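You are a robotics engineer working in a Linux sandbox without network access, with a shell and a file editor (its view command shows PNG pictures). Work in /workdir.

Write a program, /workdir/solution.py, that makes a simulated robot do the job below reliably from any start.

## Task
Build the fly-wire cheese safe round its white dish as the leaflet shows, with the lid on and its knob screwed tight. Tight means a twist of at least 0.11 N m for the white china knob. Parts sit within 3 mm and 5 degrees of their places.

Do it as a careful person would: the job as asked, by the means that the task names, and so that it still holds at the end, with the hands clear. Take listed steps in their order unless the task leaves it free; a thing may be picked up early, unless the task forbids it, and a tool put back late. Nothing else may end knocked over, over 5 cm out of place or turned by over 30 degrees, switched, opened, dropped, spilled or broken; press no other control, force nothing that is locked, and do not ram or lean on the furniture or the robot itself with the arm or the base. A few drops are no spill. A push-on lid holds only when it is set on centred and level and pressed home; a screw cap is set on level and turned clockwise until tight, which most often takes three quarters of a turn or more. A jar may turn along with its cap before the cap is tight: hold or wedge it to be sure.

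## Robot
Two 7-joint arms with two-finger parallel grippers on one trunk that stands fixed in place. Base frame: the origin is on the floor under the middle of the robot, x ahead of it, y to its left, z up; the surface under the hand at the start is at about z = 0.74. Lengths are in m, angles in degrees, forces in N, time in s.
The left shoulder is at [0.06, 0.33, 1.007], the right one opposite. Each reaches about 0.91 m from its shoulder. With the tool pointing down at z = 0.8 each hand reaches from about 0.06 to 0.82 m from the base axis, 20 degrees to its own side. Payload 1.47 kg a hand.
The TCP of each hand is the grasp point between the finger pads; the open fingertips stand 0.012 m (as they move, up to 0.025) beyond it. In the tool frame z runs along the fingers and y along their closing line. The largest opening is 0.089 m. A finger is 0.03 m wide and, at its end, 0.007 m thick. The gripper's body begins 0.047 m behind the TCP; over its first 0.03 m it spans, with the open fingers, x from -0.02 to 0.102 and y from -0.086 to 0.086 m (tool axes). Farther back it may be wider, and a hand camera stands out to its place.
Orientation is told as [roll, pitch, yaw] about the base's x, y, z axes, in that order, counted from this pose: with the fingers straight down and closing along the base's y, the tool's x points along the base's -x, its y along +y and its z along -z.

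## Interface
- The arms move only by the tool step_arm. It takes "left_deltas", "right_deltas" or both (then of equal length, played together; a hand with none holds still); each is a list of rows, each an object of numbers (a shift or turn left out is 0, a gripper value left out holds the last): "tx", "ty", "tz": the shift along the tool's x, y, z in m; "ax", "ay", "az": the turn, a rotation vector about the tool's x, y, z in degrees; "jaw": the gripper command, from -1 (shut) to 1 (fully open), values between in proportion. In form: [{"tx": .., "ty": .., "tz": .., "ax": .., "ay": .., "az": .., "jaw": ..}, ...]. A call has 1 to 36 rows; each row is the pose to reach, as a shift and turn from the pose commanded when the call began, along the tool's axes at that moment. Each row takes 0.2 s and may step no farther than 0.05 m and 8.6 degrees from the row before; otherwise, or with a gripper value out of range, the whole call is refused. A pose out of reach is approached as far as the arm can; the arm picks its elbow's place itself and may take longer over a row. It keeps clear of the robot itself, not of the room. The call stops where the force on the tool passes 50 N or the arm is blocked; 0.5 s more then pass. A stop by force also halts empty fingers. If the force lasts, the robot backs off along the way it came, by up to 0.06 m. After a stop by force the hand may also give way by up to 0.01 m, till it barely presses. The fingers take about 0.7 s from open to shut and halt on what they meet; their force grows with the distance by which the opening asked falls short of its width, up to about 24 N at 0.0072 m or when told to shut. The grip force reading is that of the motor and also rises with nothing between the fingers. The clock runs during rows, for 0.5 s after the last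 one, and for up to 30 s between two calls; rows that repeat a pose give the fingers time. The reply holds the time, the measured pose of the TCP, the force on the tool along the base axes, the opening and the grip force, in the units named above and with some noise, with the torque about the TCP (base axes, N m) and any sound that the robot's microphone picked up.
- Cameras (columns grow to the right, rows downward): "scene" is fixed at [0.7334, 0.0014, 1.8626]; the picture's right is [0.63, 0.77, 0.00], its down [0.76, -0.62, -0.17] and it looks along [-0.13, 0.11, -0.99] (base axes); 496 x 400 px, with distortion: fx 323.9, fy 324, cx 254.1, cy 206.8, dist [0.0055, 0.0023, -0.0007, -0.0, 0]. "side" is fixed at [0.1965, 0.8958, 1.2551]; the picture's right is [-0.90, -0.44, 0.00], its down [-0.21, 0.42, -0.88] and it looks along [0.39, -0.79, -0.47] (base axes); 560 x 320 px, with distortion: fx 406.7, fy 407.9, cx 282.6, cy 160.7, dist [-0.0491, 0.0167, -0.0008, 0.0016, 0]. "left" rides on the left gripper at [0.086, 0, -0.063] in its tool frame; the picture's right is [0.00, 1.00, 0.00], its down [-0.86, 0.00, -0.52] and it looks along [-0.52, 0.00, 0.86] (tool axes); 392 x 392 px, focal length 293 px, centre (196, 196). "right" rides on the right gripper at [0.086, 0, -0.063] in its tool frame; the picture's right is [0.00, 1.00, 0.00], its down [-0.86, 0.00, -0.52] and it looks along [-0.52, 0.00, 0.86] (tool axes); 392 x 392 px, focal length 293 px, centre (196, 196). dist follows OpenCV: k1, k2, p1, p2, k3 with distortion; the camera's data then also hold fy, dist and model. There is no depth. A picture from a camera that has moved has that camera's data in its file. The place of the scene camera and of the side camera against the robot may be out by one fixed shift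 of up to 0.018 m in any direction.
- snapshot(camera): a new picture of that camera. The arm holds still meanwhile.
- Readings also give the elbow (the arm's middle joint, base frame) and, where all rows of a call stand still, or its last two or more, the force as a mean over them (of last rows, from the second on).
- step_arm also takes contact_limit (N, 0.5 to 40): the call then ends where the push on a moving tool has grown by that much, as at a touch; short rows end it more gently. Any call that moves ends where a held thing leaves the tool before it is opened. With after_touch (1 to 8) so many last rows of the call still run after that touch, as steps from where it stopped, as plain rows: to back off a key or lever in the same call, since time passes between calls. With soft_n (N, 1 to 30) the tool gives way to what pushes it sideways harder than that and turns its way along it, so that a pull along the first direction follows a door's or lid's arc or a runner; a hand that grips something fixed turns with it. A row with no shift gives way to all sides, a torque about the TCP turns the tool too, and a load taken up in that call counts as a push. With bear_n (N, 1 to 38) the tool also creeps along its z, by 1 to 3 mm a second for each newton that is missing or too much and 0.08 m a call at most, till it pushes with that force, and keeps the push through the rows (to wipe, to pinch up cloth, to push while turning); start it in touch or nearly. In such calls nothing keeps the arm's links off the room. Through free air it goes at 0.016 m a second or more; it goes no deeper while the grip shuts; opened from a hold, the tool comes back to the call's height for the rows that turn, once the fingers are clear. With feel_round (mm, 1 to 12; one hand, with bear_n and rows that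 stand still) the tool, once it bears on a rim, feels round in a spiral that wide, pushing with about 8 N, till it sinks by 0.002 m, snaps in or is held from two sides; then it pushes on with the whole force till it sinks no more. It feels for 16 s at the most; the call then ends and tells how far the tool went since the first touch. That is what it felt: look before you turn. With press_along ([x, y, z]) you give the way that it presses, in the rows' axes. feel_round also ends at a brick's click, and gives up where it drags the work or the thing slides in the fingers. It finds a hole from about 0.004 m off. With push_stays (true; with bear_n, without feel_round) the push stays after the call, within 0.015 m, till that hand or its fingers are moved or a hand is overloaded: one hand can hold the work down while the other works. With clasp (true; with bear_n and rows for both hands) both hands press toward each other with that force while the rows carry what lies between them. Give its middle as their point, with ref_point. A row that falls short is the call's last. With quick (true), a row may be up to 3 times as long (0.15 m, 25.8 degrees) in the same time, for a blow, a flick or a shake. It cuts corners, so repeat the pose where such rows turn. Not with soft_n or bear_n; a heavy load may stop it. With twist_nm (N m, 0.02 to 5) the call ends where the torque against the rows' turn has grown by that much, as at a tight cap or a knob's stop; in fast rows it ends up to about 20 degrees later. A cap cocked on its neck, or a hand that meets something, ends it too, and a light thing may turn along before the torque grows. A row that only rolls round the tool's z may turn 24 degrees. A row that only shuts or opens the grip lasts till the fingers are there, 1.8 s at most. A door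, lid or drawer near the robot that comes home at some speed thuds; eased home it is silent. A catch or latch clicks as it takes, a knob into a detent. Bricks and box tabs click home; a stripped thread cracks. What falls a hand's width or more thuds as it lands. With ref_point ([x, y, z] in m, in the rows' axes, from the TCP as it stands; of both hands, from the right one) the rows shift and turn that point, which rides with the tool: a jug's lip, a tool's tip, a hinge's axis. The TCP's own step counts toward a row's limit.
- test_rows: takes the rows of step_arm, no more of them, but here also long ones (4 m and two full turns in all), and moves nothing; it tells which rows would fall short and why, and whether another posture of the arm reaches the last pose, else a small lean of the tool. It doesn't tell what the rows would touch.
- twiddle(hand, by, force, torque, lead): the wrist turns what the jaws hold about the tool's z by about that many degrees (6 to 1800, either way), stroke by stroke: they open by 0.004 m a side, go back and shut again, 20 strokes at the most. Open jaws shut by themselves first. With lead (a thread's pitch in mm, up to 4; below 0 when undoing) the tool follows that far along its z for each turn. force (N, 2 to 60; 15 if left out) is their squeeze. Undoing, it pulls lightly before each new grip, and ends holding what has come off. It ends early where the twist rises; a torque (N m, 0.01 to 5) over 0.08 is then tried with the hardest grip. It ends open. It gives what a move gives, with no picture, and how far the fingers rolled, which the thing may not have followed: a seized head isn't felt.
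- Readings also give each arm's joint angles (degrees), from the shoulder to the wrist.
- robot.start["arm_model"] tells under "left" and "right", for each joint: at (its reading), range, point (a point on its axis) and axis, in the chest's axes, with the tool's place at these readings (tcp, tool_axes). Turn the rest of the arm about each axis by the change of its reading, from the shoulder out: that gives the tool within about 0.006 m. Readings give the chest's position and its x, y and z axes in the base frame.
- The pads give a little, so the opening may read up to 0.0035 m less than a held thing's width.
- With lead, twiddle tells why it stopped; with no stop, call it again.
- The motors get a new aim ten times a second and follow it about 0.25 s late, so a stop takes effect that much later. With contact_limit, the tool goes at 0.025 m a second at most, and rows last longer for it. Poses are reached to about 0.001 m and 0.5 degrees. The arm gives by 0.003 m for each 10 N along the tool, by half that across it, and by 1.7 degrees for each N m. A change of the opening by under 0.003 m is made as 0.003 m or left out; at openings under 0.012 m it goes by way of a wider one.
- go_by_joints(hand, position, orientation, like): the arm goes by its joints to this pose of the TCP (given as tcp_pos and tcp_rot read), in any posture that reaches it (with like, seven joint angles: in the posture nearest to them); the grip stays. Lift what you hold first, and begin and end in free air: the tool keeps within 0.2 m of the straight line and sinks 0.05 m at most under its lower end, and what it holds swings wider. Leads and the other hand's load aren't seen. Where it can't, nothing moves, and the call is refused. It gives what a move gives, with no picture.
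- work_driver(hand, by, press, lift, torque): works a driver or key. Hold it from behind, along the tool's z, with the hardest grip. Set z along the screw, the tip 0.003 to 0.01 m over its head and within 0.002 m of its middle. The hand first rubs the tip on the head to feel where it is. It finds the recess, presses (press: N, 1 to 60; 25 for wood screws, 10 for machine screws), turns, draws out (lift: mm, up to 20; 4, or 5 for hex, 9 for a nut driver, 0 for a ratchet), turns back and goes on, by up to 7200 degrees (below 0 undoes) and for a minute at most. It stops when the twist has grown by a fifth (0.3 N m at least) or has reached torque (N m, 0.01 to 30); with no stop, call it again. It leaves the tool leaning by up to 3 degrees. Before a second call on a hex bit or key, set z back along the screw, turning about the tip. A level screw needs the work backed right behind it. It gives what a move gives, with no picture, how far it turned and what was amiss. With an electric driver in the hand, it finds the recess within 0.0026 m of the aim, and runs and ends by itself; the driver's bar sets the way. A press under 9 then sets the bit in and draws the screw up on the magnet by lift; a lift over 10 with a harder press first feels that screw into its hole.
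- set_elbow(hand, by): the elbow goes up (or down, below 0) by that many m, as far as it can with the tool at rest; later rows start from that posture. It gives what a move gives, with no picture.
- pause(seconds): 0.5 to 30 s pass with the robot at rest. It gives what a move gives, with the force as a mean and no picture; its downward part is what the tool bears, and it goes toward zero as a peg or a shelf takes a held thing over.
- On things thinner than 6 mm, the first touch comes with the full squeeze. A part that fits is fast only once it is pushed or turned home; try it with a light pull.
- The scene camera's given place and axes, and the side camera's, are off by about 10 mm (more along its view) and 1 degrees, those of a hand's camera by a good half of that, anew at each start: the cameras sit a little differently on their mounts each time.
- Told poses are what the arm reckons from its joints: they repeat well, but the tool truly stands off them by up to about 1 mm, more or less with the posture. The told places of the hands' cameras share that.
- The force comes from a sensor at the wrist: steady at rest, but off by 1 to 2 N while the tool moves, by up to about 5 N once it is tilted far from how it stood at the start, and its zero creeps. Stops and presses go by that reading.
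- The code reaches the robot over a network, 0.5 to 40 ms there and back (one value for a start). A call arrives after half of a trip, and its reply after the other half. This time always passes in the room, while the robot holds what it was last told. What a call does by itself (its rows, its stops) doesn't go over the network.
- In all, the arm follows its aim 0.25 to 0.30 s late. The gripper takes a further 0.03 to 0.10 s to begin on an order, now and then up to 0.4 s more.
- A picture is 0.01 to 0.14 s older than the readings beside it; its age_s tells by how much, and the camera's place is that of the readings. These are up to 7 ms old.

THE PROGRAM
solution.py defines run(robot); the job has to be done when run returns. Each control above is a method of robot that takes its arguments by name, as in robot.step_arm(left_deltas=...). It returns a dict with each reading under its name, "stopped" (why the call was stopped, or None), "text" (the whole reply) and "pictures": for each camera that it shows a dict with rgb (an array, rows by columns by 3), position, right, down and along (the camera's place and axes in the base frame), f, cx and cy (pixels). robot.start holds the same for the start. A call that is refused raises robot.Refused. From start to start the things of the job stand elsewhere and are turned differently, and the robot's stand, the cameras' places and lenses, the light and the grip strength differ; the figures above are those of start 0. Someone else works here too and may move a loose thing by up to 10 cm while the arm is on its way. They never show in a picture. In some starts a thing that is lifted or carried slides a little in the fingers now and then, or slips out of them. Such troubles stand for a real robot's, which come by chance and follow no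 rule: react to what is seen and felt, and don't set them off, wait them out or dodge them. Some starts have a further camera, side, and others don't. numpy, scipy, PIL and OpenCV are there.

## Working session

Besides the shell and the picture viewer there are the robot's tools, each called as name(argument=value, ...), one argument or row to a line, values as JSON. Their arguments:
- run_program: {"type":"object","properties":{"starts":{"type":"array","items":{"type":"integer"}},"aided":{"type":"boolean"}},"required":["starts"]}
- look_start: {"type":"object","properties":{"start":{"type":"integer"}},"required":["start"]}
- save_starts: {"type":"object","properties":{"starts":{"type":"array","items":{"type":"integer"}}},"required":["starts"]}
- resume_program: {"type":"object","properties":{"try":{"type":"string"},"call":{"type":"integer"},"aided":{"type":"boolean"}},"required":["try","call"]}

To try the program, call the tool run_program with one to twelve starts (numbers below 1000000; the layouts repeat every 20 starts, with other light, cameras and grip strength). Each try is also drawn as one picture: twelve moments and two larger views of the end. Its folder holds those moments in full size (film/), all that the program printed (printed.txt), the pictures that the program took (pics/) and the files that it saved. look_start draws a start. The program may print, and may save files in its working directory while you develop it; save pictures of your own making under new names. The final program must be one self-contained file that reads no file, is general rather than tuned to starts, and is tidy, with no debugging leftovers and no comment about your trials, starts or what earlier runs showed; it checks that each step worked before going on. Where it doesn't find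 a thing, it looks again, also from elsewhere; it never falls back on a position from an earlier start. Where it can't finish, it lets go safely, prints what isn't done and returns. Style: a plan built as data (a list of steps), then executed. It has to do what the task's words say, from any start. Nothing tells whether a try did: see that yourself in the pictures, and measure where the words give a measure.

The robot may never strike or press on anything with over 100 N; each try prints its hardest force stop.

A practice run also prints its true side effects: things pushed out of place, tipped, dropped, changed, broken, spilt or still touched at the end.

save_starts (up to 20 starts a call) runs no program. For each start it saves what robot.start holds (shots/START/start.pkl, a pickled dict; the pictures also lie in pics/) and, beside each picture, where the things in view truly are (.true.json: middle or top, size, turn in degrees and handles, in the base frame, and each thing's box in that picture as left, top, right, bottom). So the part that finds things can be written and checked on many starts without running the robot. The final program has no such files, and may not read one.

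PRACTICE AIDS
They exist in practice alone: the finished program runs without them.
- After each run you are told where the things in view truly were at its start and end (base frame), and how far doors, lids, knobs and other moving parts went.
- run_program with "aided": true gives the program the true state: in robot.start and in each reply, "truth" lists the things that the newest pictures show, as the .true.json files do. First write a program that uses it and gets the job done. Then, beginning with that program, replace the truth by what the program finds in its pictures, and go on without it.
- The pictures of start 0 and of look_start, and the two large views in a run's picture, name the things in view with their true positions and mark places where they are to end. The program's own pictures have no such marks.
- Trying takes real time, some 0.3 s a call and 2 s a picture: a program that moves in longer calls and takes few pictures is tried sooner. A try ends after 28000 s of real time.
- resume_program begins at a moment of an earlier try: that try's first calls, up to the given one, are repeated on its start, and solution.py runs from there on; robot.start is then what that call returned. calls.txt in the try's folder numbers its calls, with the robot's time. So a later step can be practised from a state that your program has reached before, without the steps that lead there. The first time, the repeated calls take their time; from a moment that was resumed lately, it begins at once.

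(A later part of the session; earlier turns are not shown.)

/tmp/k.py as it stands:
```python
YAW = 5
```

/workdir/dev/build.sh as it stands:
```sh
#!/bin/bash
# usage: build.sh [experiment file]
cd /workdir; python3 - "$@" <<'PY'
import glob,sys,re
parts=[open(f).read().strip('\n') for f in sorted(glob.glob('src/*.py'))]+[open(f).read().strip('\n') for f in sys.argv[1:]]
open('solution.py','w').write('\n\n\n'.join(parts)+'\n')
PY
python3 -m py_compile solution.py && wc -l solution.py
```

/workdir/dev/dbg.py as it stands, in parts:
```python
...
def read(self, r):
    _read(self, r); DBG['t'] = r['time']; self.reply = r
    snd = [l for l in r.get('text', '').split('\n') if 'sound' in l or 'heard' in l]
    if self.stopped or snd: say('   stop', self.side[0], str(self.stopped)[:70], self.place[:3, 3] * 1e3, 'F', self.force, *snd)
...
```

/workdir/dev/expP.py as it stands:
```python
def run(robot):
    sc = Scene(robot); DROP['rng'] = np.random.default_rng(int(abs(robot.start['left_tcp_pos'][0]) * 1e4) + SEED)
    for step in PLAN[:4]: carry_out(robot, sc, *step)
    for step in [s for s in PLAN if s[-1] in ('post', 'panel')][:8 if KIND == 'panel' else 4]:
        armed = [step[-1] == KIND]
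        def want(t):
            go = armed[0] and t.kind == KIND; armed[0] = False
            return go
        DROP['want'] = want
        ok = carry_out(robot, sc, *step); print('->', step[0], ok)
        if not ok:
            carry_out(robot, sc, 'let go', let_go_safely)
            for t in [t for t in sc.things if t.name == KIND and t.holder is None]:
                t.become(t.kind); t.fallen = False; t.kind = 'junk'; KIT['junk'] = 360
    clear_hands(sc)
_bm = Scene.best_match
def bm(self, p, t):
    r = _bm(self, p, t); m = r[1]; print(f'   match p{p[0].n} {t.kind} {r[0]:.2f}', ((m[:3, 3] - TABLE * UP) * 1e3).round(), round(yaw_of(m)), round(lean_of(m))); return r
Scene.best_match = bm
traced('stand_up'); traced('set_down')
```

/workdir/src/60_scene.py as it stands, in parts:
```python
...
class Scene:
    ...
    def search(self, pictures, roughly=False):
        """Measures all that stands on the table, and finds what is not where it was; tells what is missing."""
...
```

View /workdir/pics/a.png

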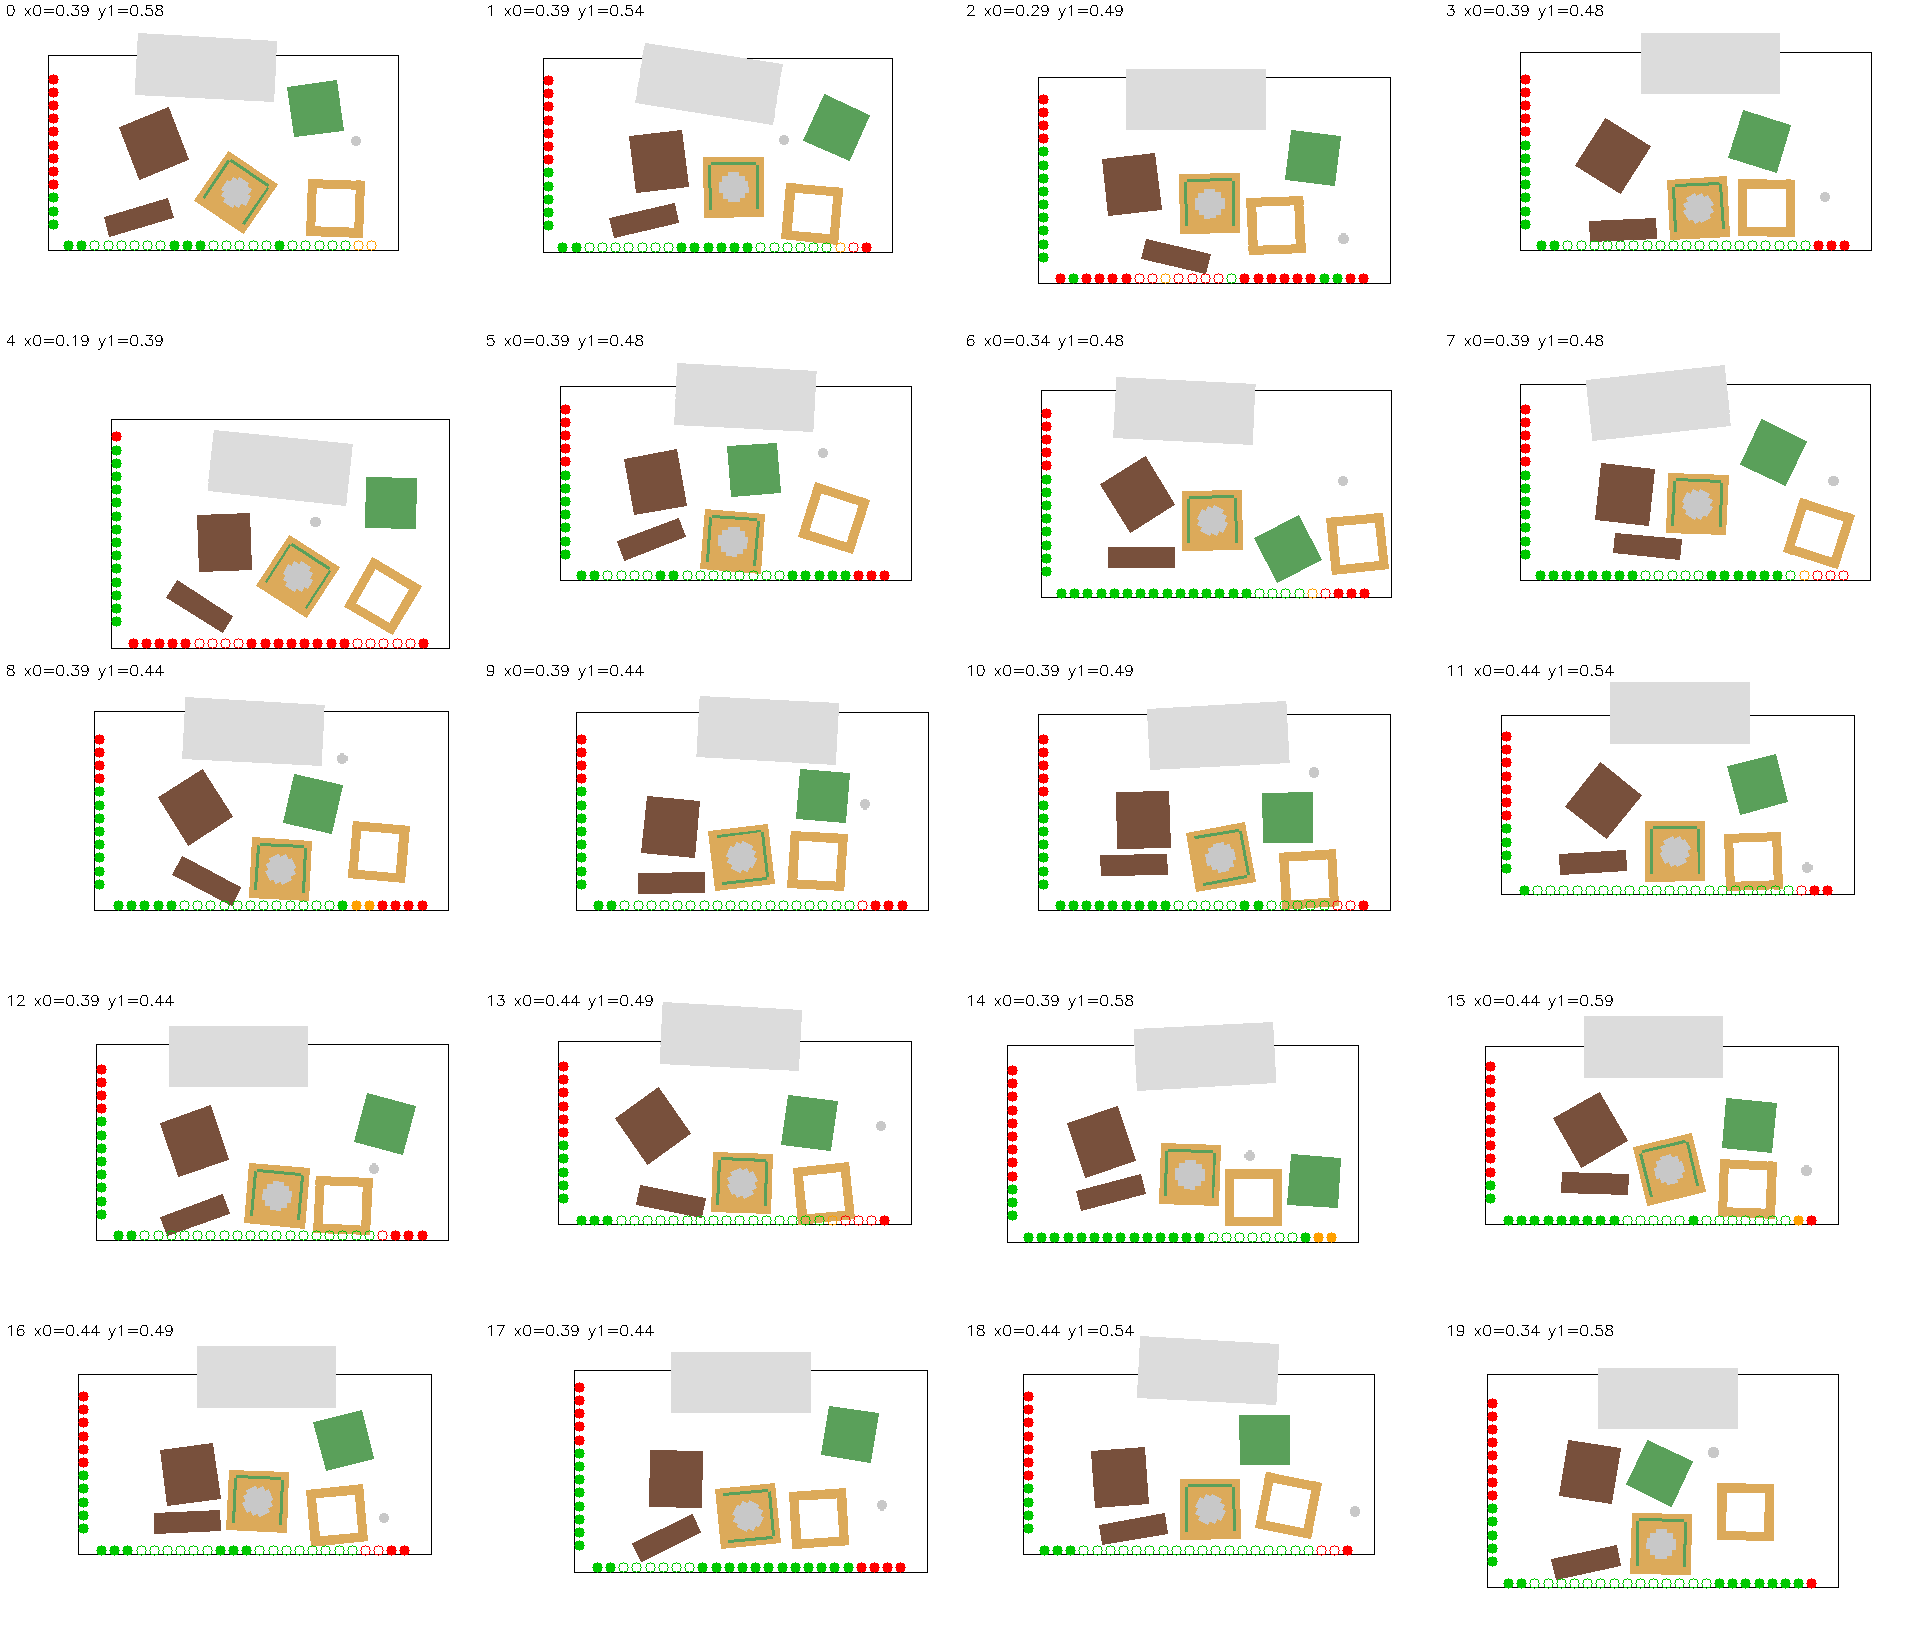

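```bash
cd /workdir; echo "KIND, SEED = 'panel', 3" > /tmp/k.py; dev/build.sh dev/dbg.py dev/drop.py /tmp/k.py dev/expP.py; ls -d runs/051*
```

```text
1916 solution.py
runs/051_start117
runs/051_start118
runs/051_start119
runs/051_start120
runs/051_start121
runs/051_start122
runs/051_start123
runs/051_start124
runs/051_start125
runs/051_start126
runs/051_start127
runs/051_start128
```

resume_program(
  try="051_start120",
  call=1,
)

```text
start 120: the program ran to its end; ended at 964 s after 543 calls; force stops 0; side effects: none; picture: runs/055_start120/film.png
truly, at the start (base frame, m): oak safe base middle [0.566, 0.012, 0.751], turned 146.0 degrees; grooved corner post middle [0.468, 0.385, 0.811], turned -73.0 degrees; fly-wire panel middle [0.651, 0.235, 0.798], turned -68.0 degrees; grooved corner post middle [0.483, 0.333, 0.811], turned 17.0 degrees; fly-wire panel middle [0.694, 0.252, 0.798], turned -68.0 degrees; grooved corner post middle [0.499, 0.281, 0.811], turned -73.0 degrees; fly-wire panel middle [0.736, 0.269, 0.798], turned -68.0 degrees; grooved corner post middle [0.515, 0.23, 0.811], turned -163.0 degrees; fly-wire panel middle [0.779, 0.286, 0.798], turned -68.0 degrees; white cheese dish middle [0.663, 0.478, 0.754], turned 108.0 degrees; square top frame middle [0.519, -0.289, 0.747], turned -92.0 degrees; green safe lid middle [0.82, -0.231, 0.759], turned -172.0 degrees; white china knob middle [0.724, -0.352, 0.754], turned -78.0 degrees; post rack middle [0.491, 0.307, 0.751], turned -73.0 degrees; living room light switch middle [0.55, -0.487, 1.15], slid to -0.0 (shut 0.0, open 0.003)
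truly, at the end (base frame, m): oak safe base middle [0.566, 0.012, 0.751], turned 146.0 degrees; grooved corner post middle [0.666, 0.031, 0.811], turned 146.0 degrees; fly-wire panel middle [0.764, 0.196, 0.819], turned 50.0 degrees; grooved corner post middle [0.585, -0.089, 0.811], turned 56.0 degrees; fly-wire panel middle [0.692, 0.252, 0.798], turned -68.0 degrees; grooved corner post middle [0.547, 0.112, 0.811], turned -124.0 degrees; fly-wire panel middle [0.736, 0.269, 0.798], turned -68.0 degrees; grooved corner post middle [0.466, -0.008, 0.811], turned -34.0 degrees; fly-wire panel middle [0.779, 0.287, 0.798], turned -68.0 degrees; white cheese dish middle [0.566, 0.011, 0.77], turned 73.0 degrees; square top frame middle [0.519, -0.289, 0.747], turned -92.0 degrees; green safe lid middle [0.82, -0.231, 0.759], turned -172.0 degrees; white china knob middle [0.724, -0.352, 0.754], turned -78.0 degrees; living room light switch middle [0.55, -0.487, 1.15], slid to -0.0 (shut 0.0, open 0.003)
truly, parts that move: living room light switch slides from 0 (shut) to 3 (open) mm: -0 at the start, -0 to -0 on the way, -0 at the end
-> stand post 1 in the base True
-> stand post 2 in the base True
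-> stand post 3 in the base True
-> stand post 4 in the base True
DROPPED panel at share 0.55, foot [0.634, 0.119, 0.179]
slide panel 1 into the grooves: the panel has slipped out of the fingers
   match p36 lying_panel 0.68 [741. 271. 101.] -69 13
   match p36 panel 0.74 [775. 285.  58.] -69 33
slide panel 1 into the grooves: the panel is not where it was
   match p43 lying_panel 0.00 [775. 285.  58.] -69 33
   match p43 panel 0.73 [758. 279.  63.] -69 3
slide panel 1 into the grooves: the panel is not where it was
   match p50 lying_panel 0.69 [852. 180. 155.] -121 52
   match p50 panel 0.71 [729. 264.  44.] -69 19
slide panel 1 into the grooves: no free spot was found for the panel
   match p56 lying_panel 0.69 [739. 271. 104.] -69 13
   match p56 panel 0.71 [686. 247.  51.] -69 22
slide panel 1 into the grooves: the panel is not where it was
-> slide panel 1 into the grooves False
slide panel 2 into the grooves: no grip was found for the panel
slide panel 2 into the grooves: no grip was found for the panel
slide panel 2 into the grooves: no grip was found for the panel
slide panel 2 into the grooves: no grip was found for the panel
slide panel 2 into the grooves: no grip was found for the panel
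-> slide panel 2 into the grooves False
slide panel 3 into the grooves: no grip was found for the panel
slide panel 3 into the grooves: no grip was found for the panel
slide panel 3 into the grooves: no grip was found for the panel
slide panel 3 into the grooves: no grip was found for the panel
slide panel 3 into the grooves: no grip was found for the panel
-> slide panel 3 into the grooves False
slide panel 4 into the grooves: no grip was found for the panel
slide panel 4 into the grooves: no grip was found for the panel
slide panel 4 into the grooves: no grip was found for the panel
slide panel 4 into the grooves: no grip was found for the panel
slide panel 4 into the grooves: no grip was found for the panel
-> slide panel 4 into the grooves False
```

resume_program(
  try="051_start121",
  call=1,
)

```text
start 121: the program ran to its end; ended at 1015 s after 567 calls; force stops 0; side effects: none; picture: runs/056_start121/film.png
truly, at the start (base frame, m): oak safe base middle [0.662, -0.021, 0.751], turned -89.0 degrees; grooved corner post middle [0.463, 0.309, 0.811], turned -77.0 degrees; fly-wire panel middle [0.592, 0.176, 0.798], turned -83.0 degrees; grooved corner post middle [0.476, 0.256, 0.811], turned 13.0 degrees; fly-wire panel middle [0.638, 0.182, 0.798], turned -83.0 degrees; grooved corner post middle [0.488, 0.204, 0.811], turned -77.0 degrees; fly-wire panel middle [0.683, 0.187, 0.798], turned -83.0 degrees; grooved corner post middle [0.5, 0.151, 0.811], turned -167.0 degrees; fly-wire panel middle [0.729, 0.193, 0.798], turned -83.0 degrees; white cheese dish middle [0.66, 0.388, 0.754], turned 171.0 degrees; square top frame middle [0.502, -0.279, 0.747], turned -5.0 degrees; green safe lid middle [0.762, -0.354,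 0.759], turned 156.0 degrees; white china knob middle [0.726, -0.194, 0.754], turned 59.0 degrees; post rack middle [0.482, 0.23, 0.751], turned -77.0 degrees; panel rack middle [0.66, 0.185, 0.75], turned -83.0 degrees
truly, at the end (base frame, m): oak safe base middle [0.584, -0.041, 0.751], turned -89.0 degrees; grooved corner post middle [0.656, -0.112, 0.811], turned 91.0 degrees; fly-wire panel middle [0.655, -0.034, 0.828], turned 67.0 degrees; grooved corner post middle [0.655, 0.032, 0.811], turned -179.0 degrees; fly-wire panel middle [0.586, 0.176, 0.763], turned -83.0 degrees; grooved corner post middle [0.512, -0.114, 0.811], turned 1.0 degrees; fly-wire panel middle [0.648, 0.163, 0.768], turned -151.0 degrees; grooved corner post middle [0.511, 0.03, 0.811], turned -89.0 degrees; fly-wire panel middle [0.565, -0.075, 0.787], turned 124.0 degrees; white cheese dish middle [0.585, -0.041, 0.77], turned 173.0 degrees; square top frame middle [0.502, -0.279, 0.747], turned -5.0 degrees; green safe lid middle [0.762, -0.354, 0.759], turned 156.0 degrees; white china knob middle [0.726, -0.194, 0.754], turned 59.0 degrees; living room light switch middle [0.55, -0.537, 1.15], slid to -0.0 (shut 0.0, open 0.003)
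truly, parts that move: living room light switch slides from 0 (shut) to 3 (open) mm: -0 at the start, -0 to -0 on the way, -0 at the end
-> stand post 1 in the base True
-> stand post 2 in the base True
-> stand post 3 in the base True
-> stand post 4 in the base True
DROPPED panel at share 0.87, foot [0.654, -0.042, 0.177]
slide panel 1 into the grooves: the panel has slipped out of the fingers
   match p38 lying_panel 0.00 [653. -42.   0.] -89 0
   match p38 panel 0.69 [636.  42.  36.] -86 4
-> slide panel 1 into the grooves True
DROPPED panel at share 0.14, foot [0.639, 0.182, 0.143]
slide panel 2 into the grooves: the panel has slipped out of the fingers
   match p52 lying_panel 0.95 [586. 175.  20.] -83 3
slide panel 2 into the grooves: no free spot was found for the lying_panel
   match p58 lying_panel 0.96 [586. 175.  20.] -83 3
slide panel 2 into the grooves: no free spot was found for the lying_panel
   match p64 lying_panel 0.95 [586. 175.  20.] -83 3
slide panel 2 into the grooves: no free spot was found for the lying_panel
   match p70 lying_panel 0.96 [586. 175.  20.] -83 2
slide panel 2 into the grooves: no free spot was found for the lying_panel
-> slide panel 2 into the grooves False
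DROPPED panel at share 0.32, foot [0.67, 0.102, 0.173]
slide panel 3 into the grooves: the panel has slipped out of the fingers
   match p78 lying_panel 0.94 [648. 163.  27.] -151 6
slide panel 3 into the grooves: no free spot was found for the lying_panel
   match p84 lying_panel 0.92 [648. 163.  26.] -151 6
slide panel 3 into the grooves: no free spot was found for the lying_panel
   match p90 lying_panel 0.95 [648. 163.  25.] -151 6
slide panel 3 into the grooves: no free spot was found for the lying_panel
   match p96 lying_panel 0.92 [648. 163.  25.] -151 6
slide panel 3 into the grooves: no free spot was found for the lying_panel
-> slide panel 3 into the grooves False
DROPPED panel at share 0.62, foot [0.634, -0.029, 0.205]
slide panel 4 into the grooves: the panel has slipped out of the fingers
   match p104 lying_panel 0.94 [565. -74.  45.] -56 1
slide panel 4 into the grooves: no free spot was found for the lying_panel
   match p110 lying_panel 0.95 [565. -74.  45.] -56 1
slide panel 4 into the grooves: no free spot was found for the lying_panel
   match p116 lying_panel 0.93 [648. 163.  27.] -151 6
slide panel 4 into the grooves: no free spot was found for the lying_panel
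   match p122 lying_panel 0.95 [565. -74.  44.] -56 1
slide panel 4 into the grooves: no free spot was found for the lying_panel
-> slide panel 4 into the grooves False
```

resume_program(
  try="051_start123",
  call=1,
)

```text
start 123: the program ran to its end; ended at 1106 s after 598 calls; force stops 0; side effects: none; picture: runs/057_start123/film.png
truly, at the start (base frame, m): oak safe base middle [0.499, -0.056, 0.751], turned -102.0 degrees; grooved corner post middle [0.448, 0.254, 0.811], turned -87.0 degrees; fly-wire panel middle [0.649, 0.222, 0.798], turned -114.0 degrees; grooved corner post middle [0.451, 0.2, 0.811], turned 3.0 degrees; fly-wire panel middle [0.691, 0.204, 0.798], turned -114.0 degrees; grooved corner post middle [0.454, 0.146, 0.811], turned -87.0 degrees; fly-wire panel middle [0.733, 0.185, 0.798], turned -114.0 degrees; grooved corner post middle [0.457, 0.092, 0.811], turned -177.0 degrees; fly-wire panel middle [0.775, 0.166, 0.798], turned -114.0 degrees; white cheese dish middle [0.502, 0.393, 0.754], turned -31.0 degrees; square top frame middle [0.52, -0.262, 0.747], turned -90.0 degrees; green safe lid middle [0.723, -0.242, 0.759], turned 163.0 degrees; white china knob middle [0.553, -0.441, 0.754], turned -10.0 degrees; post rack middle [0.452, 0.173, 0.751], turned -87.0 degrees; panel rack middle [0.712, 0.194, 0.75], turned -114.0 degrees
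truly, at the end (base frame, m): oak safe base middle [0.518, -0.054, 0.751], turned -87.0 degrees; grooved corner post middle [0.594, -0.122, 0.811], turned 92.0 degrees; fly-wire panel middle [0.714, 0.003, 0.743], turned 130.0 degrees; grooved corner post middle [0.586, 0.022, 0.811], turned -177.0 degrees; fly-wire panel middle [0.594, -0.037, 0.814], turned 83.0 degrees; grooved corner post middle [0.451, -0.13, 0.811], turned 3.0 degrees; fly-wire panel middle [0.62, 0.115, 0.758], turned -99.0 degrees; grooved corner post middle [0.442, 0.014, 0.811], turned -87.0 degrees; fly-wire panel middle [0.667, -0.138, 0.756], turned 81.0 degrees; white cheese dish middle [0.518, -0.055, 0.77], turned -90.0 degrees; square top frame middle [0.52, -0.262, 0.747], turned -90.0 degrees; green safe lid middle [0.723, -0.242, 0.759], turned 163.0 degrees; white china knob middle [0.553, -0.441, 0.754], turned -10.0 degrees; living room light switch middle [0.55, -0.587, 1.15], slid to -0.0 (shut 0.0, open 0.003)
truly, parts that move: living room light switch slides from 0 (shut) to 3 (open) mm: -0 at the start, -0 to -0 on the way, -0 at the end
 2
slide panel 1 into the grooves: no free spot was found for the lying_panel
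   match p46 lying_panel 0.98 [714.   2.   2.] -50 2
slide panel 1 into the grooves: no free spot was found for the lying_panel
   match p52 lying_panel 0.99 [714.   1.  -1.] -50 2
slide panel 1 into the grooves: no free spot was found for the lying_panel
slide panel 1 into the grooves: no free spot was found for the lying_panel
-> slide panel 1 into the grooves False
DROPPED panel at share 0.91, foot [0.59, -0.05, 0.158]
slide panel 2 into the grooves: the panel has slipped out of the fingers
   match p66 lying_panel 0.97 [714.   2.   1.] -51 2
slide panel 2 into the grooves: no free spot was found for the lying_panel
   match p72 lying_panel 0.97 [714.   1.  -1.] -50 1
slide panel 2 into the grooves: no free spot was found for the lying_panel
   match p78 lying_panel 0.98 [714.   1.  -0.] -50 1
slide panel 2 into the grooves: no free spot was found for the lying_panel
   match p84 lying_panel 0.98 [714.   1.  -0.] -50 1
slide panel 2 into the grooves: no free spot was found for the lying_panel
-> slide panel 2 into the grooves False
DROPPED panel at share 0.44, foot [0.657, 0.056, 0.101]
slide panel 3 into the grooves: the panel has slipped out of the fingers
   match p92 lying_panel 0.98 [619. 114.  16.] -99 11
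slide panel 3 into the grooves: no free spot was found for the lying_panel
   match p98 lying_panel 0.97 [714.   1.  -1.] -50 1
slide panel 3 into the grooves: no free spot was found for the lying_panel
   match p104 lying_panel 0.99 [619. 114.  15.] -99 11
slide panel 3 into the grooves: no free spot was found for the lying_panel
   match p110 lying_panel 0.99 [619. 114.  15.] -99 11
slide panel 3 into the grooves: no free spot was found for the lying_panel
-> slide panel 3 into the grooves False
DROPPED panel at share 0.37, foot [0.687, 0.093, 0.177]
slide panel 4 into the grooves: the panel has slipped out of the fingers
   match p118 lying_panel 0.97 [714.   1.   0.] -50 1
slide panel 4 into the grooves: no free spot was found for the lying_panel
   match p124 lying_panel 0.97 [714.   1.  -1.] -50 1
slide panel 4 into the grooves: no free spot was found for the lying_panel
   match p130 lying_panel 0.98 [714.   1.  -1.] -50 1
slide panel 4 into the grooves: no free spot was found for the lying_panel
   match p136 lying_panel 0.95 [714.   2.   2.] -50 2
slide panel 4 into the grooves: no free spot was found for the lying_panel
-> slide panel 4 into the grooves False
```

resume_program(
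  try="051_start126",
  call=1,
)

```text
start 126: the program ran to its end; ended at 733 s after 421 calls; force stops 0; side effects: none; picture: runs/058_start126/film.png
truly, at the start (base frame, m): oak safe base middle [0.572, -0.037, 0.751], turned -89.0 degrees; grooved corner post middle [0.46, 0.259, 0.811], turned -90.0 degrees; fly-wire panel middle [0.592, 0.153, 0.798], turned -58.0 degrees; grooved corner post middle [0.46, 0.205, 0.811], turned 0.0 degrees; fly-wire panel middle [0.632, 0.177, 0.798], turned -58.0 degrees; grooved corner post middle [0.46, 0.151, 0.811], turned -90.0 degrees; fly-wire panel middle [0.671, 0.201, 0.798], turned -58.0 degrees; grooved corner post middle [0.46, 0.097, 0.811], turned -180.0 degrees; fly-wire panel middle [0.71, 0.225, 0.798], turned -58.0 degrees; white cheese dish middle [0.478, 0.383, 0.754], turned -115.0 degrees; square top frame middle [0.503, -0.477, 0.747], turned -174.0 degrees; green safe lid middle [0.487, -0.268, 0.759], turned -62.0 degrees; white china knob middle [0.694, -0.433, 0.754], turned 119.0 degrees; post rack middle [0.46, 0.178, 0.751], turned -90.0 degrees; panel rack middle [0.651, 0.189, 0.75], turned -58.0 degrees
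truly, at the end (base frame, m): oak safe base middle [0.572, -0.037, 0.751], turned -89.0 degrees; grooved corner post middle [0.645, -0.108, 0.811], turned 91.0 degrees; fly-wire panel middle [0.643, -0.036, 0.814], turned 91.0 degrees; grooved corner post middle [0.642, 0.036, 0.811], turned -179.0 degrees; fly-wire panel middle [0.573, -0.11, 0.814], turned 1.0 degrees; grooved corner post middle [0.501, -0.11, 0.811], turned 0.0 degrees; fly-wire panel middle [0.57, 0.035, 0.814], turned 0.0 degrees; grooved corner post middle [0.498, 0.034, 0.811], turned -89.0 degrees; fly-wire panel middle [0.499, -0.038, 0.814], turned -89.0 degrees; white cheese dish middle [0.572, -0.038, 0.77], turned 126.0 degrees; square top frame middle [0.503, -0.477, 0.747], turned -174.0 degrees; green safe lid middle [0.487, -0.268, 0.759], turned -62.0 degrees; white china knob middle [0.694, -0.433, 0.754], turned 119.0 degrees; living room light switch middle [0.5, -0.587, 1.15], slid to -0.0 (shut 0.0, open 0.003)
truly, parts that move: living room light switch slides from 0 (shut) to 3 (open) mm: -0 at the start, -0 to -0 on the way, -0 at the end
-> stand post 1 in the base True
-> stand post 2 in the base True
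-> stand post 3 in the base True
-> stand post 4 in the base True
DROPPED panel at share 0.53, foot [0.622, 0.093, 0.196]
slide panel 1 into the grooves: the panel has slipped out of the fingers
   match p36 lying_panel 0.00 [622.  93.   0.] -68 0
   match p36 panel 0.79 [604. 143.  23.] -60 1
-> slide panel 1 into the grooves True
DROPPED panel at share 0.32, foot [0.631, 0.125, 0.182]
slide panel 2 into the grooves: the panel has slipped out of the fingers
   match p49 lying_panel 0.00 [631. 125.   0.] -80 0
   match p49 panel 0.80 [636. 145.  22.] -69 1
-> slide panel 2 into the grooves True
DROPPED panel at share 0.08, foot [0.654, 0.158, 0.074]
slide panel 3 into the grooves: the panel has slipped out of the fingers
   match p62 lying_panel 0.00 [654. 158.   0.] -45 0
   match p62 panel 0.84 [670. 202.   8.] -58 1
-> slide panel 3 into the grooves True
DROPPED panel at share 0.34, foot [0.683, 0.182, 0.196]
slide panel 4 into the grooves: the panel has slipped out of the fingers
   match p75 lying_panel 0.00 [683. 182.   0.] -62 0
   match p75 panel 0.81 [724. 232.  22.] -60 6
-> slide panel 4 into the grooves True
```

```bash
cd /workdir; grep -v "lying_panel 0\.\|  p38 panel\|  p3[5-8] " runs/056_start121/log.txt | sed -n '/DROPPED/,$p' | head -90 | cut -c1-170; python3 - <<'E'
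import cv2,numpy as np
ims=[cv2.imread(f'/workdir/runs/{r}/film.png')[600:1000,70:570] for r in ('055_start120','056_start121','057_start123')]
import glob
ims=[cv2.imread(sorted(glob.glob(f'/workdir/runs/{r}/film/*.png'))[-1]) for r in ('055_start120','056_start121','057_start123')]
ims=[cv2.resize(i[70:300,90:360],None,fx=2.2,fy=2.2,interpolation=cv2.INTER_CUBIC) for i in ims]
cv2.imwrite('/workdir/pics/a.png',np.hstack(ims))
E
```

```text
282 DROPPED panel
284   insert RAISED Trouble('the panel has slipped out of the fingers')
317    p41 base 0.92/1440 [ 0.4 -0.3 -0.1]
317    p41 base 0.92/1440 [ 0.4 -0.3 -0.1]
317    p41 base 0.91/1440 [ 0.4 -0.3 -0.1]
317    p41 frame 1.00/669 [-0.   0.2 -0. ]
317    p41 lid 0.80/419 [-0.1  0.4 -0.2]
317    p41 lid 0.80/419 [-0.1  0.4 -0.2]
317    p41 lid 0.79/419 [-0.1  0.4 -0.2]
317    p41 knob 0.78/65 [ 0.1 -0.1  0. ]
317    p41 knob 0.78/65 [ 0.1 -0.1  0. ]
317    p41 knob 0.77/65 [ 0.1 -0.1  0. ]
317   survey 
317 == slide panel 1 into the grooves
355    p44 panel 0.45/193 [-0.8  0.7 -0.6 -0.1  0.4 -0.1]
355    p44 panel 0.80/193 [ 0.4  0.1 -5.6 -0.4 -3.5 -0.8]
355    p44 panel 0.82/193 [ 0.8  0.1 -8.  -0.4 -1.9 -0.9]
358    p45 panel 0.74/193 [ 0.4  0.3  0.9 -0.5  0.1  0. ]
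358    p45 panel 0.72/193 [-0.4  0.1  1.5 -0.5  0.9 -0. ]
358    p45 panel 0.77/193 [ 0.8  0.3 -2.  -0.4  1.7 -0. ]
363   take panel left tilt 22 w=6.0 at [636.4  41.5] q=[18. 31.  0. 94. 26. 49. 96.]
366    p46 panel@hand 0.36/177 [ 0.3 -0.2 -0.  -0.3 -0. ]
366    p46 panel@hand 0.44/178 [ 0.3  3.6  0.1  1.2 -0. ]
366    p46 panel@hand 0.57/142 [ 0.5  8.2 -0.2  7.1 -0.1]
366    p46 panel@hand 0.46/187 [ 0.3 -1.3  0.1  0.5 -0. ]
366    p46 panel@hand 0.50/169 [ 0.1 -4.   0.3 -1.9 -0.1]
366    p46 panel@hand 0.45/167 [-0.   3.6  0.3  2.1 -0.1]
366    p46 panel@hand 0.49/167 [ 0.  -2.2  0.3  1.9 -0.1]
366    p46 panel@hand 0.49/167 [-0.  -8.2  0.3  1.8 -0.1]
366   measure_in_hand panel True p46 [  28.6    0.8  110.5   -0.2 -150.7    0.2]
370    p47 base 0.93/477 [-0.9  0.1  0.1]
370    p47 base 0.92/477 [-0.9  0.1  0.1]
370    p47 base 0.93/477 [-0.9  0.1  0.1]
370    p47 panel@hand 0.39/141 [-0.   0.2 -0.   0.3 -0.1]
370    p47 panel@hand 0.52/130 [ 0.  -0.5  0.   3.4 -0.1]
370    p47 panel@hand 0.62/130 [-0.7 -0.5 -0.5  3.4  0.6]
370    p47 panel@hand 0.56/130 [-0.  -6.7  0.   3.3 -0.1]
370    p47 panel@hand 0.39/171 [ 0.1 -1.7 -0.2 -2.2 -0.1]
370    p47 panel@hand 0.41/173 [ 0.2 -5.3 -0.3 -3.8 -0. ]
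370    p47 panel@hand 0.35/151 [ 0.  -1.6 -0.1 -0.8 -0.1]
370    p47 panel@hand 0.33/188 [-0.  -0.4 -0.  -5.6 -0. ]
370   measure_in_hand panel True p47 [  34.5   -0.8  108.1   -1.1 -147.2   -0.4]
370    p47 base/post 0.90/187 [-0.2  0.1]
370    p47 base/post 0.89/187 [-0.2  0.1]
374    p48 panel@hand 0.43/103 [-0.   0.6 -0.   0.9 -0. ]
374    p48 panel@hand 0.70/103 [-0.   2.6 -0.   3.8  0. ]
374    p48 panel@hand 0.71/103 [-0.   2.3 -0.   4.   0.1]
374    p48 panel@hand 0.71/103 [ 0.  -3.7  0.   4.   0. ]
374    p48 panel@hand 0.51/111 [ 0.1 -6.7  0.   1.8  0. ]
374    p48 panel@hand 0.41/139 [ 0.  -0.8 -0.   3.8  0. ]
374    p48 panel@hand 0.42/138 [ 0.  -6.9 -0.   3.8  0.1]
374    p48 panel@hand 0.39/149 [ 0.4 -4.7  0.1 -2.4 -0.2]
374   measure_in_hand panel True p48 [  37.3   -0.8  108.5   -1.1 -146.    -0.4]
374    p48 base/post 0.93/89 [0.6 0.3]
374    p48 base/post 0.93/89 [0.6 0.3]
378    stop l stopped in row 7 (left hand): the force on the tool changed by as much [655.3 -10.  971.5] F [ 0.1 -0.7 -1.1]
379    stop l stopped in row 3 (left hand): the force on the tool changed by as much [655.6 -10.  970.2] F [-0.2 -0.6  0. ]
380    stop l stopped in row 2 (left hand): the force on the tool changed by as much [655.2  -9.8 968.3] F [-0.1 -0.9 -0.3]
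382    stop l stopped in row 6 (left hand): the force on the tool changed by as much [655.6  -9.4 960. ] F [ 0.6 -0.3  0.1]
384    stop l stopped in row 7 (left hand): the force on the tool changed by as much [656.   -9.6 944. ] F [-0.5 -0.1  0.3]
389   lower above -8.6 err [ 0.2 -0.5 -8.6  0.1 -0.1  0.1] F [ 0.   1.  -0.5]
392   insert 
393    p49 base 0.73/575 [ 0.  -0.1  0.2]
393    p49 base 0.73/575 [ 0.  -0.1  0.2]
393    p49 base 0.73/575 [ 0.  -0.1  0.2]
393    p49 panel 0.47/87 [ 0.2 -0.1  2.7  0.9  0.1  0.1]
393    p49 panel 0.33/76 [ 0.4 -0.1  4.4  0.9 -0.2  0.2]
393    p49 panel 0.66/106 [ 0.4  0.9  2.5  2.4  1.2 -1.7]
393   check_seated 
393 == slide panel 2 into the grooves
401    p50 panel_rack 0.82/502 [ 0.9  0.3 -0. ]
401    p50 panel_rack 0.83/502 [ 0.9  0.3 -0. ]
401    p50 panel_rack 0.83/502 [ 0.9  0.3 -0. ]
406   take panel left tilt 8 w=5.6 at [637.6 181.5] q=[ 17.  35.   2.  88.  -9.  61. -60.]
409    p51 panel@hand 0.86/122 [ 0.   0.  -0.  -0.  -0.1]
409    p51 panel@hand 0.88/122 [ 0.  -0.4 -0.1  0.1 -0.1]
409    p51 panel@hand 0.89/124 [ 0.1 -0.4 -0.2  0.1 -0.1]
409    p51 panel@hand 0.89/122 [ 0.  -6.4 -0.1  0.1 -0.1]
409    p51 panel@hand 0.57/166 [-0.   2.8  0.   2.1 -0. ]
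409    p51 panel@hand 0.57/166 [-0.  -3.5  0.   2.  -0. ]
409    p51 panel@hand 0.57/164 [-0.1 -0.9  0.1  0.7 -0. ]
409    p51 panel@hand 0.56/164 [-0.1 -6.8  0.1  0.7 -0. ]
409   measure_in_hand panel True p51 [ -1.2   0.2 102.5 179.5  -0.1 -12.7]
413 DROPPED panel
415   insert RAISED Trouble('the panel has slipped out of the fingers')
446    p55 base 0.83/1805 [ 0.5 -0.5 -0.3]
446    p55 base 0.83/1805 [ 0.5 -0.5 -0.3]
446    p55 base 0.83/1805 [ 0.5 -0.5 -0.3]
446    p55 frame 0.99/670 [ 0.2 -0.1  0. ]
446    p55 lid 0.79/418 [0.2 0.4 0.1]
```

View /workdir/pics/a.png

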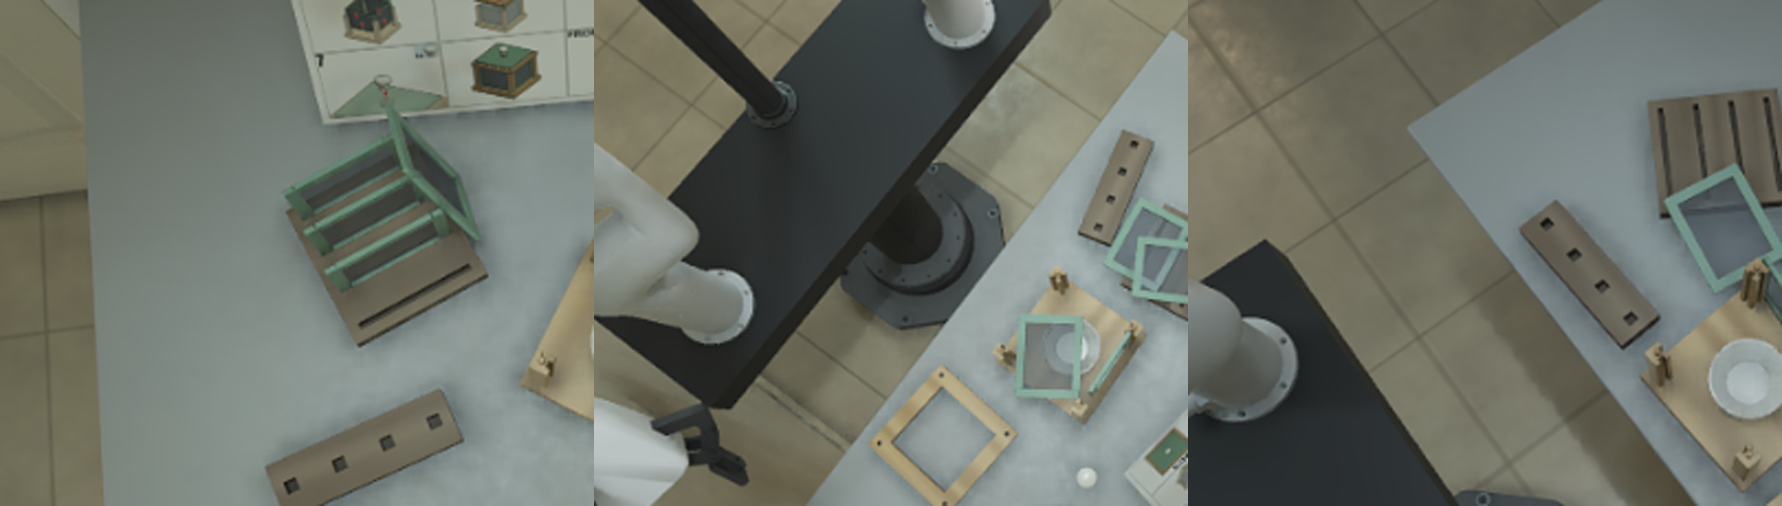

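```bash
cd /workdir; for d in runs/0{1[6-9],2,3,4,5}*; do if ! grep -q "DROPPED\|match p" $d/printed.txt 2>/dev/null; then m=$(grep -m1 -h "slipped\|slid to\|not seen as" $d/printed.txt 2>/dev/null); [ -n "$m" ] && echo "$(basename $d): $m | $(tail -1 $d/printed.txt | cut -c1-60)"; fi; done; ls -d runs/0{21,24,25,26,28,51}_* | wc -l
```

```text
018_start47: slide panel 2 into the grooves: the panel is not seen as it should lie in the fingers | Not done: slide panel 2 into the grooves; slide panel 3 into
018_start51: slide panel 3 into the grooves: the panel is not seen as it should lie in the fingers | Not done: slide panel 3 into the grooves; slide panel 4 into
019_start40: set the knob on its stud: the knob is not seen as it should lie in the fingers | Not done: set the knob on its stud; screw the knob tight; ta
019_start42: slide panel 1 into the grooves: the panel is not seen as it should lie in the fingers | Not done: slide panel 1 into the grooves; slide panel 2 into
019_start50: set the top frame on the pegs: the frame has slipped out of the fingers | Not done: set the top frame on the pegs; put the lid on; set
021_start63: put the lid on: the lid has slipped out of the fingers | The cheese safe is built and its knob is tight.
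024_start75: put the lid on: the lid has slipped out of the fingers | The cheese safe is built and its knob is tight.
024_start87: set the top frame on the pegs: the frame has slipped out of the fingers | The cheese safe is built and its knob is tight.
025_start103: stand post 2 in the base: the post has slipped out of the fingers | Not done: stand post 2 in the base; stand post 3 in the base
025_start77: put the dish into the recess: the dish has slipped out of the fingers | The cheese safe is built and its knob is tight.
025_start84: slide panel 2 into the grooves: the panel has slipped out of the fingers | The cheese safe is built and its knob is tight.
026_start79: set the top frame on the pegs: the frame has slipped out of the fingers | The cheese safe is built and its knob is tight.
026_start92: set the base within reach: the frame has slipped out of the fingers | Not done: set the base within reach; put the dish into the r
028_start109: put the dish into the recess: the dish has slipped out of the fingers | The cheese safe is built and its knob is tight.
028_start114: put the lid on: the lid has slipped out of the fingers | The cheese safe is built and its knob is tight.
051_start117: slide panel 3 into the grooves: the panel has slipped out of the fingers | Not done: slide panel 4 into the grooves; set the top frame 
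051_start128: stand post 2 in the base: the post has slipped out of the fingers | Not done: stand post 2 in the base; stand post 3 in the base
68
```

```bash
cd /workdir; cp -r src src_ctx12a; python3 - <<'E'
import glob,re,collections
res=collections.defaultdict(list)
for f in glob.glob('runs/02[4-8]*/log.txt')+glob.glob('runs/05[2-8]*/log.txt'):
    k=None
    for l in open(f):
        m=re.search(r'take (\w+) ',l)
        if m: k=m[1]
        m=re.search(r'lower above (\S+)',l)
        if m: res[k].append((float(m[1]),f.split('/')[1]))
for k,v in res.items(): v.sort(); print(k,len(v),v[:5])
E
```

```text
frame 48 [(0.1, '025_start81'), (0.3, '026_start83'), (0.3, '026_start98'), (0.3, '028_start115'), (0.4, '024_start73')]
dish 58 [(-2.0, '028_start115'), (-1.5, '025_start84'), (-1.2, '026_start93'), (-1.1, '025_start81'), (-1.0, '024_start91')]
post 200 [(-1.2, '026_start95'), (-1.1, '028_start115'), (-1.0, '025_start112'), (-1.0, '028_start132'), (-1.0, '057_start123')]
panel 181 [(-8.6, '056_start121'), (-4.1, '058_start126'), (-2.2, '025_start84'), (-1.8, '026_start83'), (-1.6, '028_start105')]
lid 46 [(-1.0, '025_start81'), (-0.9, '028_start115'), (-0.7, '024_start74'), (-0.6, '026_start88'), (-0.5, '026_start83')]
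knob 56 [(-0.9, '026_start88'), (-0.8, '028_start115'), (-0.6, '026_start83'), (-0.5, '024_start70'), (-0.5, '024_start70')]
lying_post 5 [(-1.0, '053_start122'), (-0.1, '053_start122'), (0.1, '053_start122'), (0.2, '053_start122'), (0.7, '053_start122')]
```

```bash
cd /workdir; python3 - <<'E'
import glob,re,collections,numpy as np
res=collections.defaultdict(list)
for f in glob.glob('runs/02[6-8]*/log.txt')+glob.glob('runs/05[2-8]*/log.txt'):
    L=open(f).read().split('\n')
    for i,l in enumerate(L):
        if re.search(r'check_seated *$',l):
            j=i-1; v=[]
            while (m:=re.search(r'p\d+ (dish|post|panel|frame|lid|knob) (\S+)/(\d+)',L[j])): v.append(float(m[2])); k=m[1]; j-=1
            if v: res[k].append((max(v),v[::-1],f.split('/')[1]))
for k,v in res.items(): v.sort(); print(k,len(v),np.percentile([x[0] for x in v],[10,50]),v[:4])
E
```

```text
dish 29 [0.868 0.9  ] [(0.86, [0.86, 0.86, 0.86], '026_start89'), (0.86, [0.86, 0.86, 0.86], '026_start90'), (0.86, [0.86, 0.86, 0.86], '028_start116'), (0.87, [0.87, 0.87, 0.87], '026_start88')]
post 116 [0.865 0.94 ] [(0.75, [0.75, 0.73, 0.73], '026_start89'), (0.76, [0.76, 0.76, 0.75], '026_start97'), (0.79, [0.75, 0.75, 0.79], '026_start98'), (0.82, [0.82, 0.82, 0.82], '026_start90')]
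panel 101 [0.85 0.95] [(0.66, [0.47, 0.33, 0.66], '056_start121'), (0.71, [0.71, 0.71, 0.71], '028_start115'), (0.8, [0.75, 0.75, 0.8], '028_start116'), (0.8, [0.8, 0.78, 0.79], '026_start88')]
frame 24 [0.96  0.985] [(0.87, [0.87, 0.87, 0.87], '026_start93'), (0.95, [0.95], '026_start98'), (0.96, [0.96], '026_start90'), (0.96, [0.96], '028_start105')]
lid 24 [0.903 0.95 ] [(0.88, [0.88, 0.87, 0.88], '026_start94'), (0.89, [0.89, 0.88, 0.88], '026_start88'), (0.9, [0.89, 0.89, 0.9], '026_start100'), (0.91, [0.84, 0.9, 0.91], '028_start113')]
knob 48 [0.89 0.95] [(0.87, [0.87, 0.87, 0.87], '026_start88'), (0.88, [0.87, 0.86, 0.88], '028_start113'), (0.89, [0.87, 0.88, 0.89], '028_start102'), (0.89, [0.89, 0.88, 0.88], '028_start114')]
```

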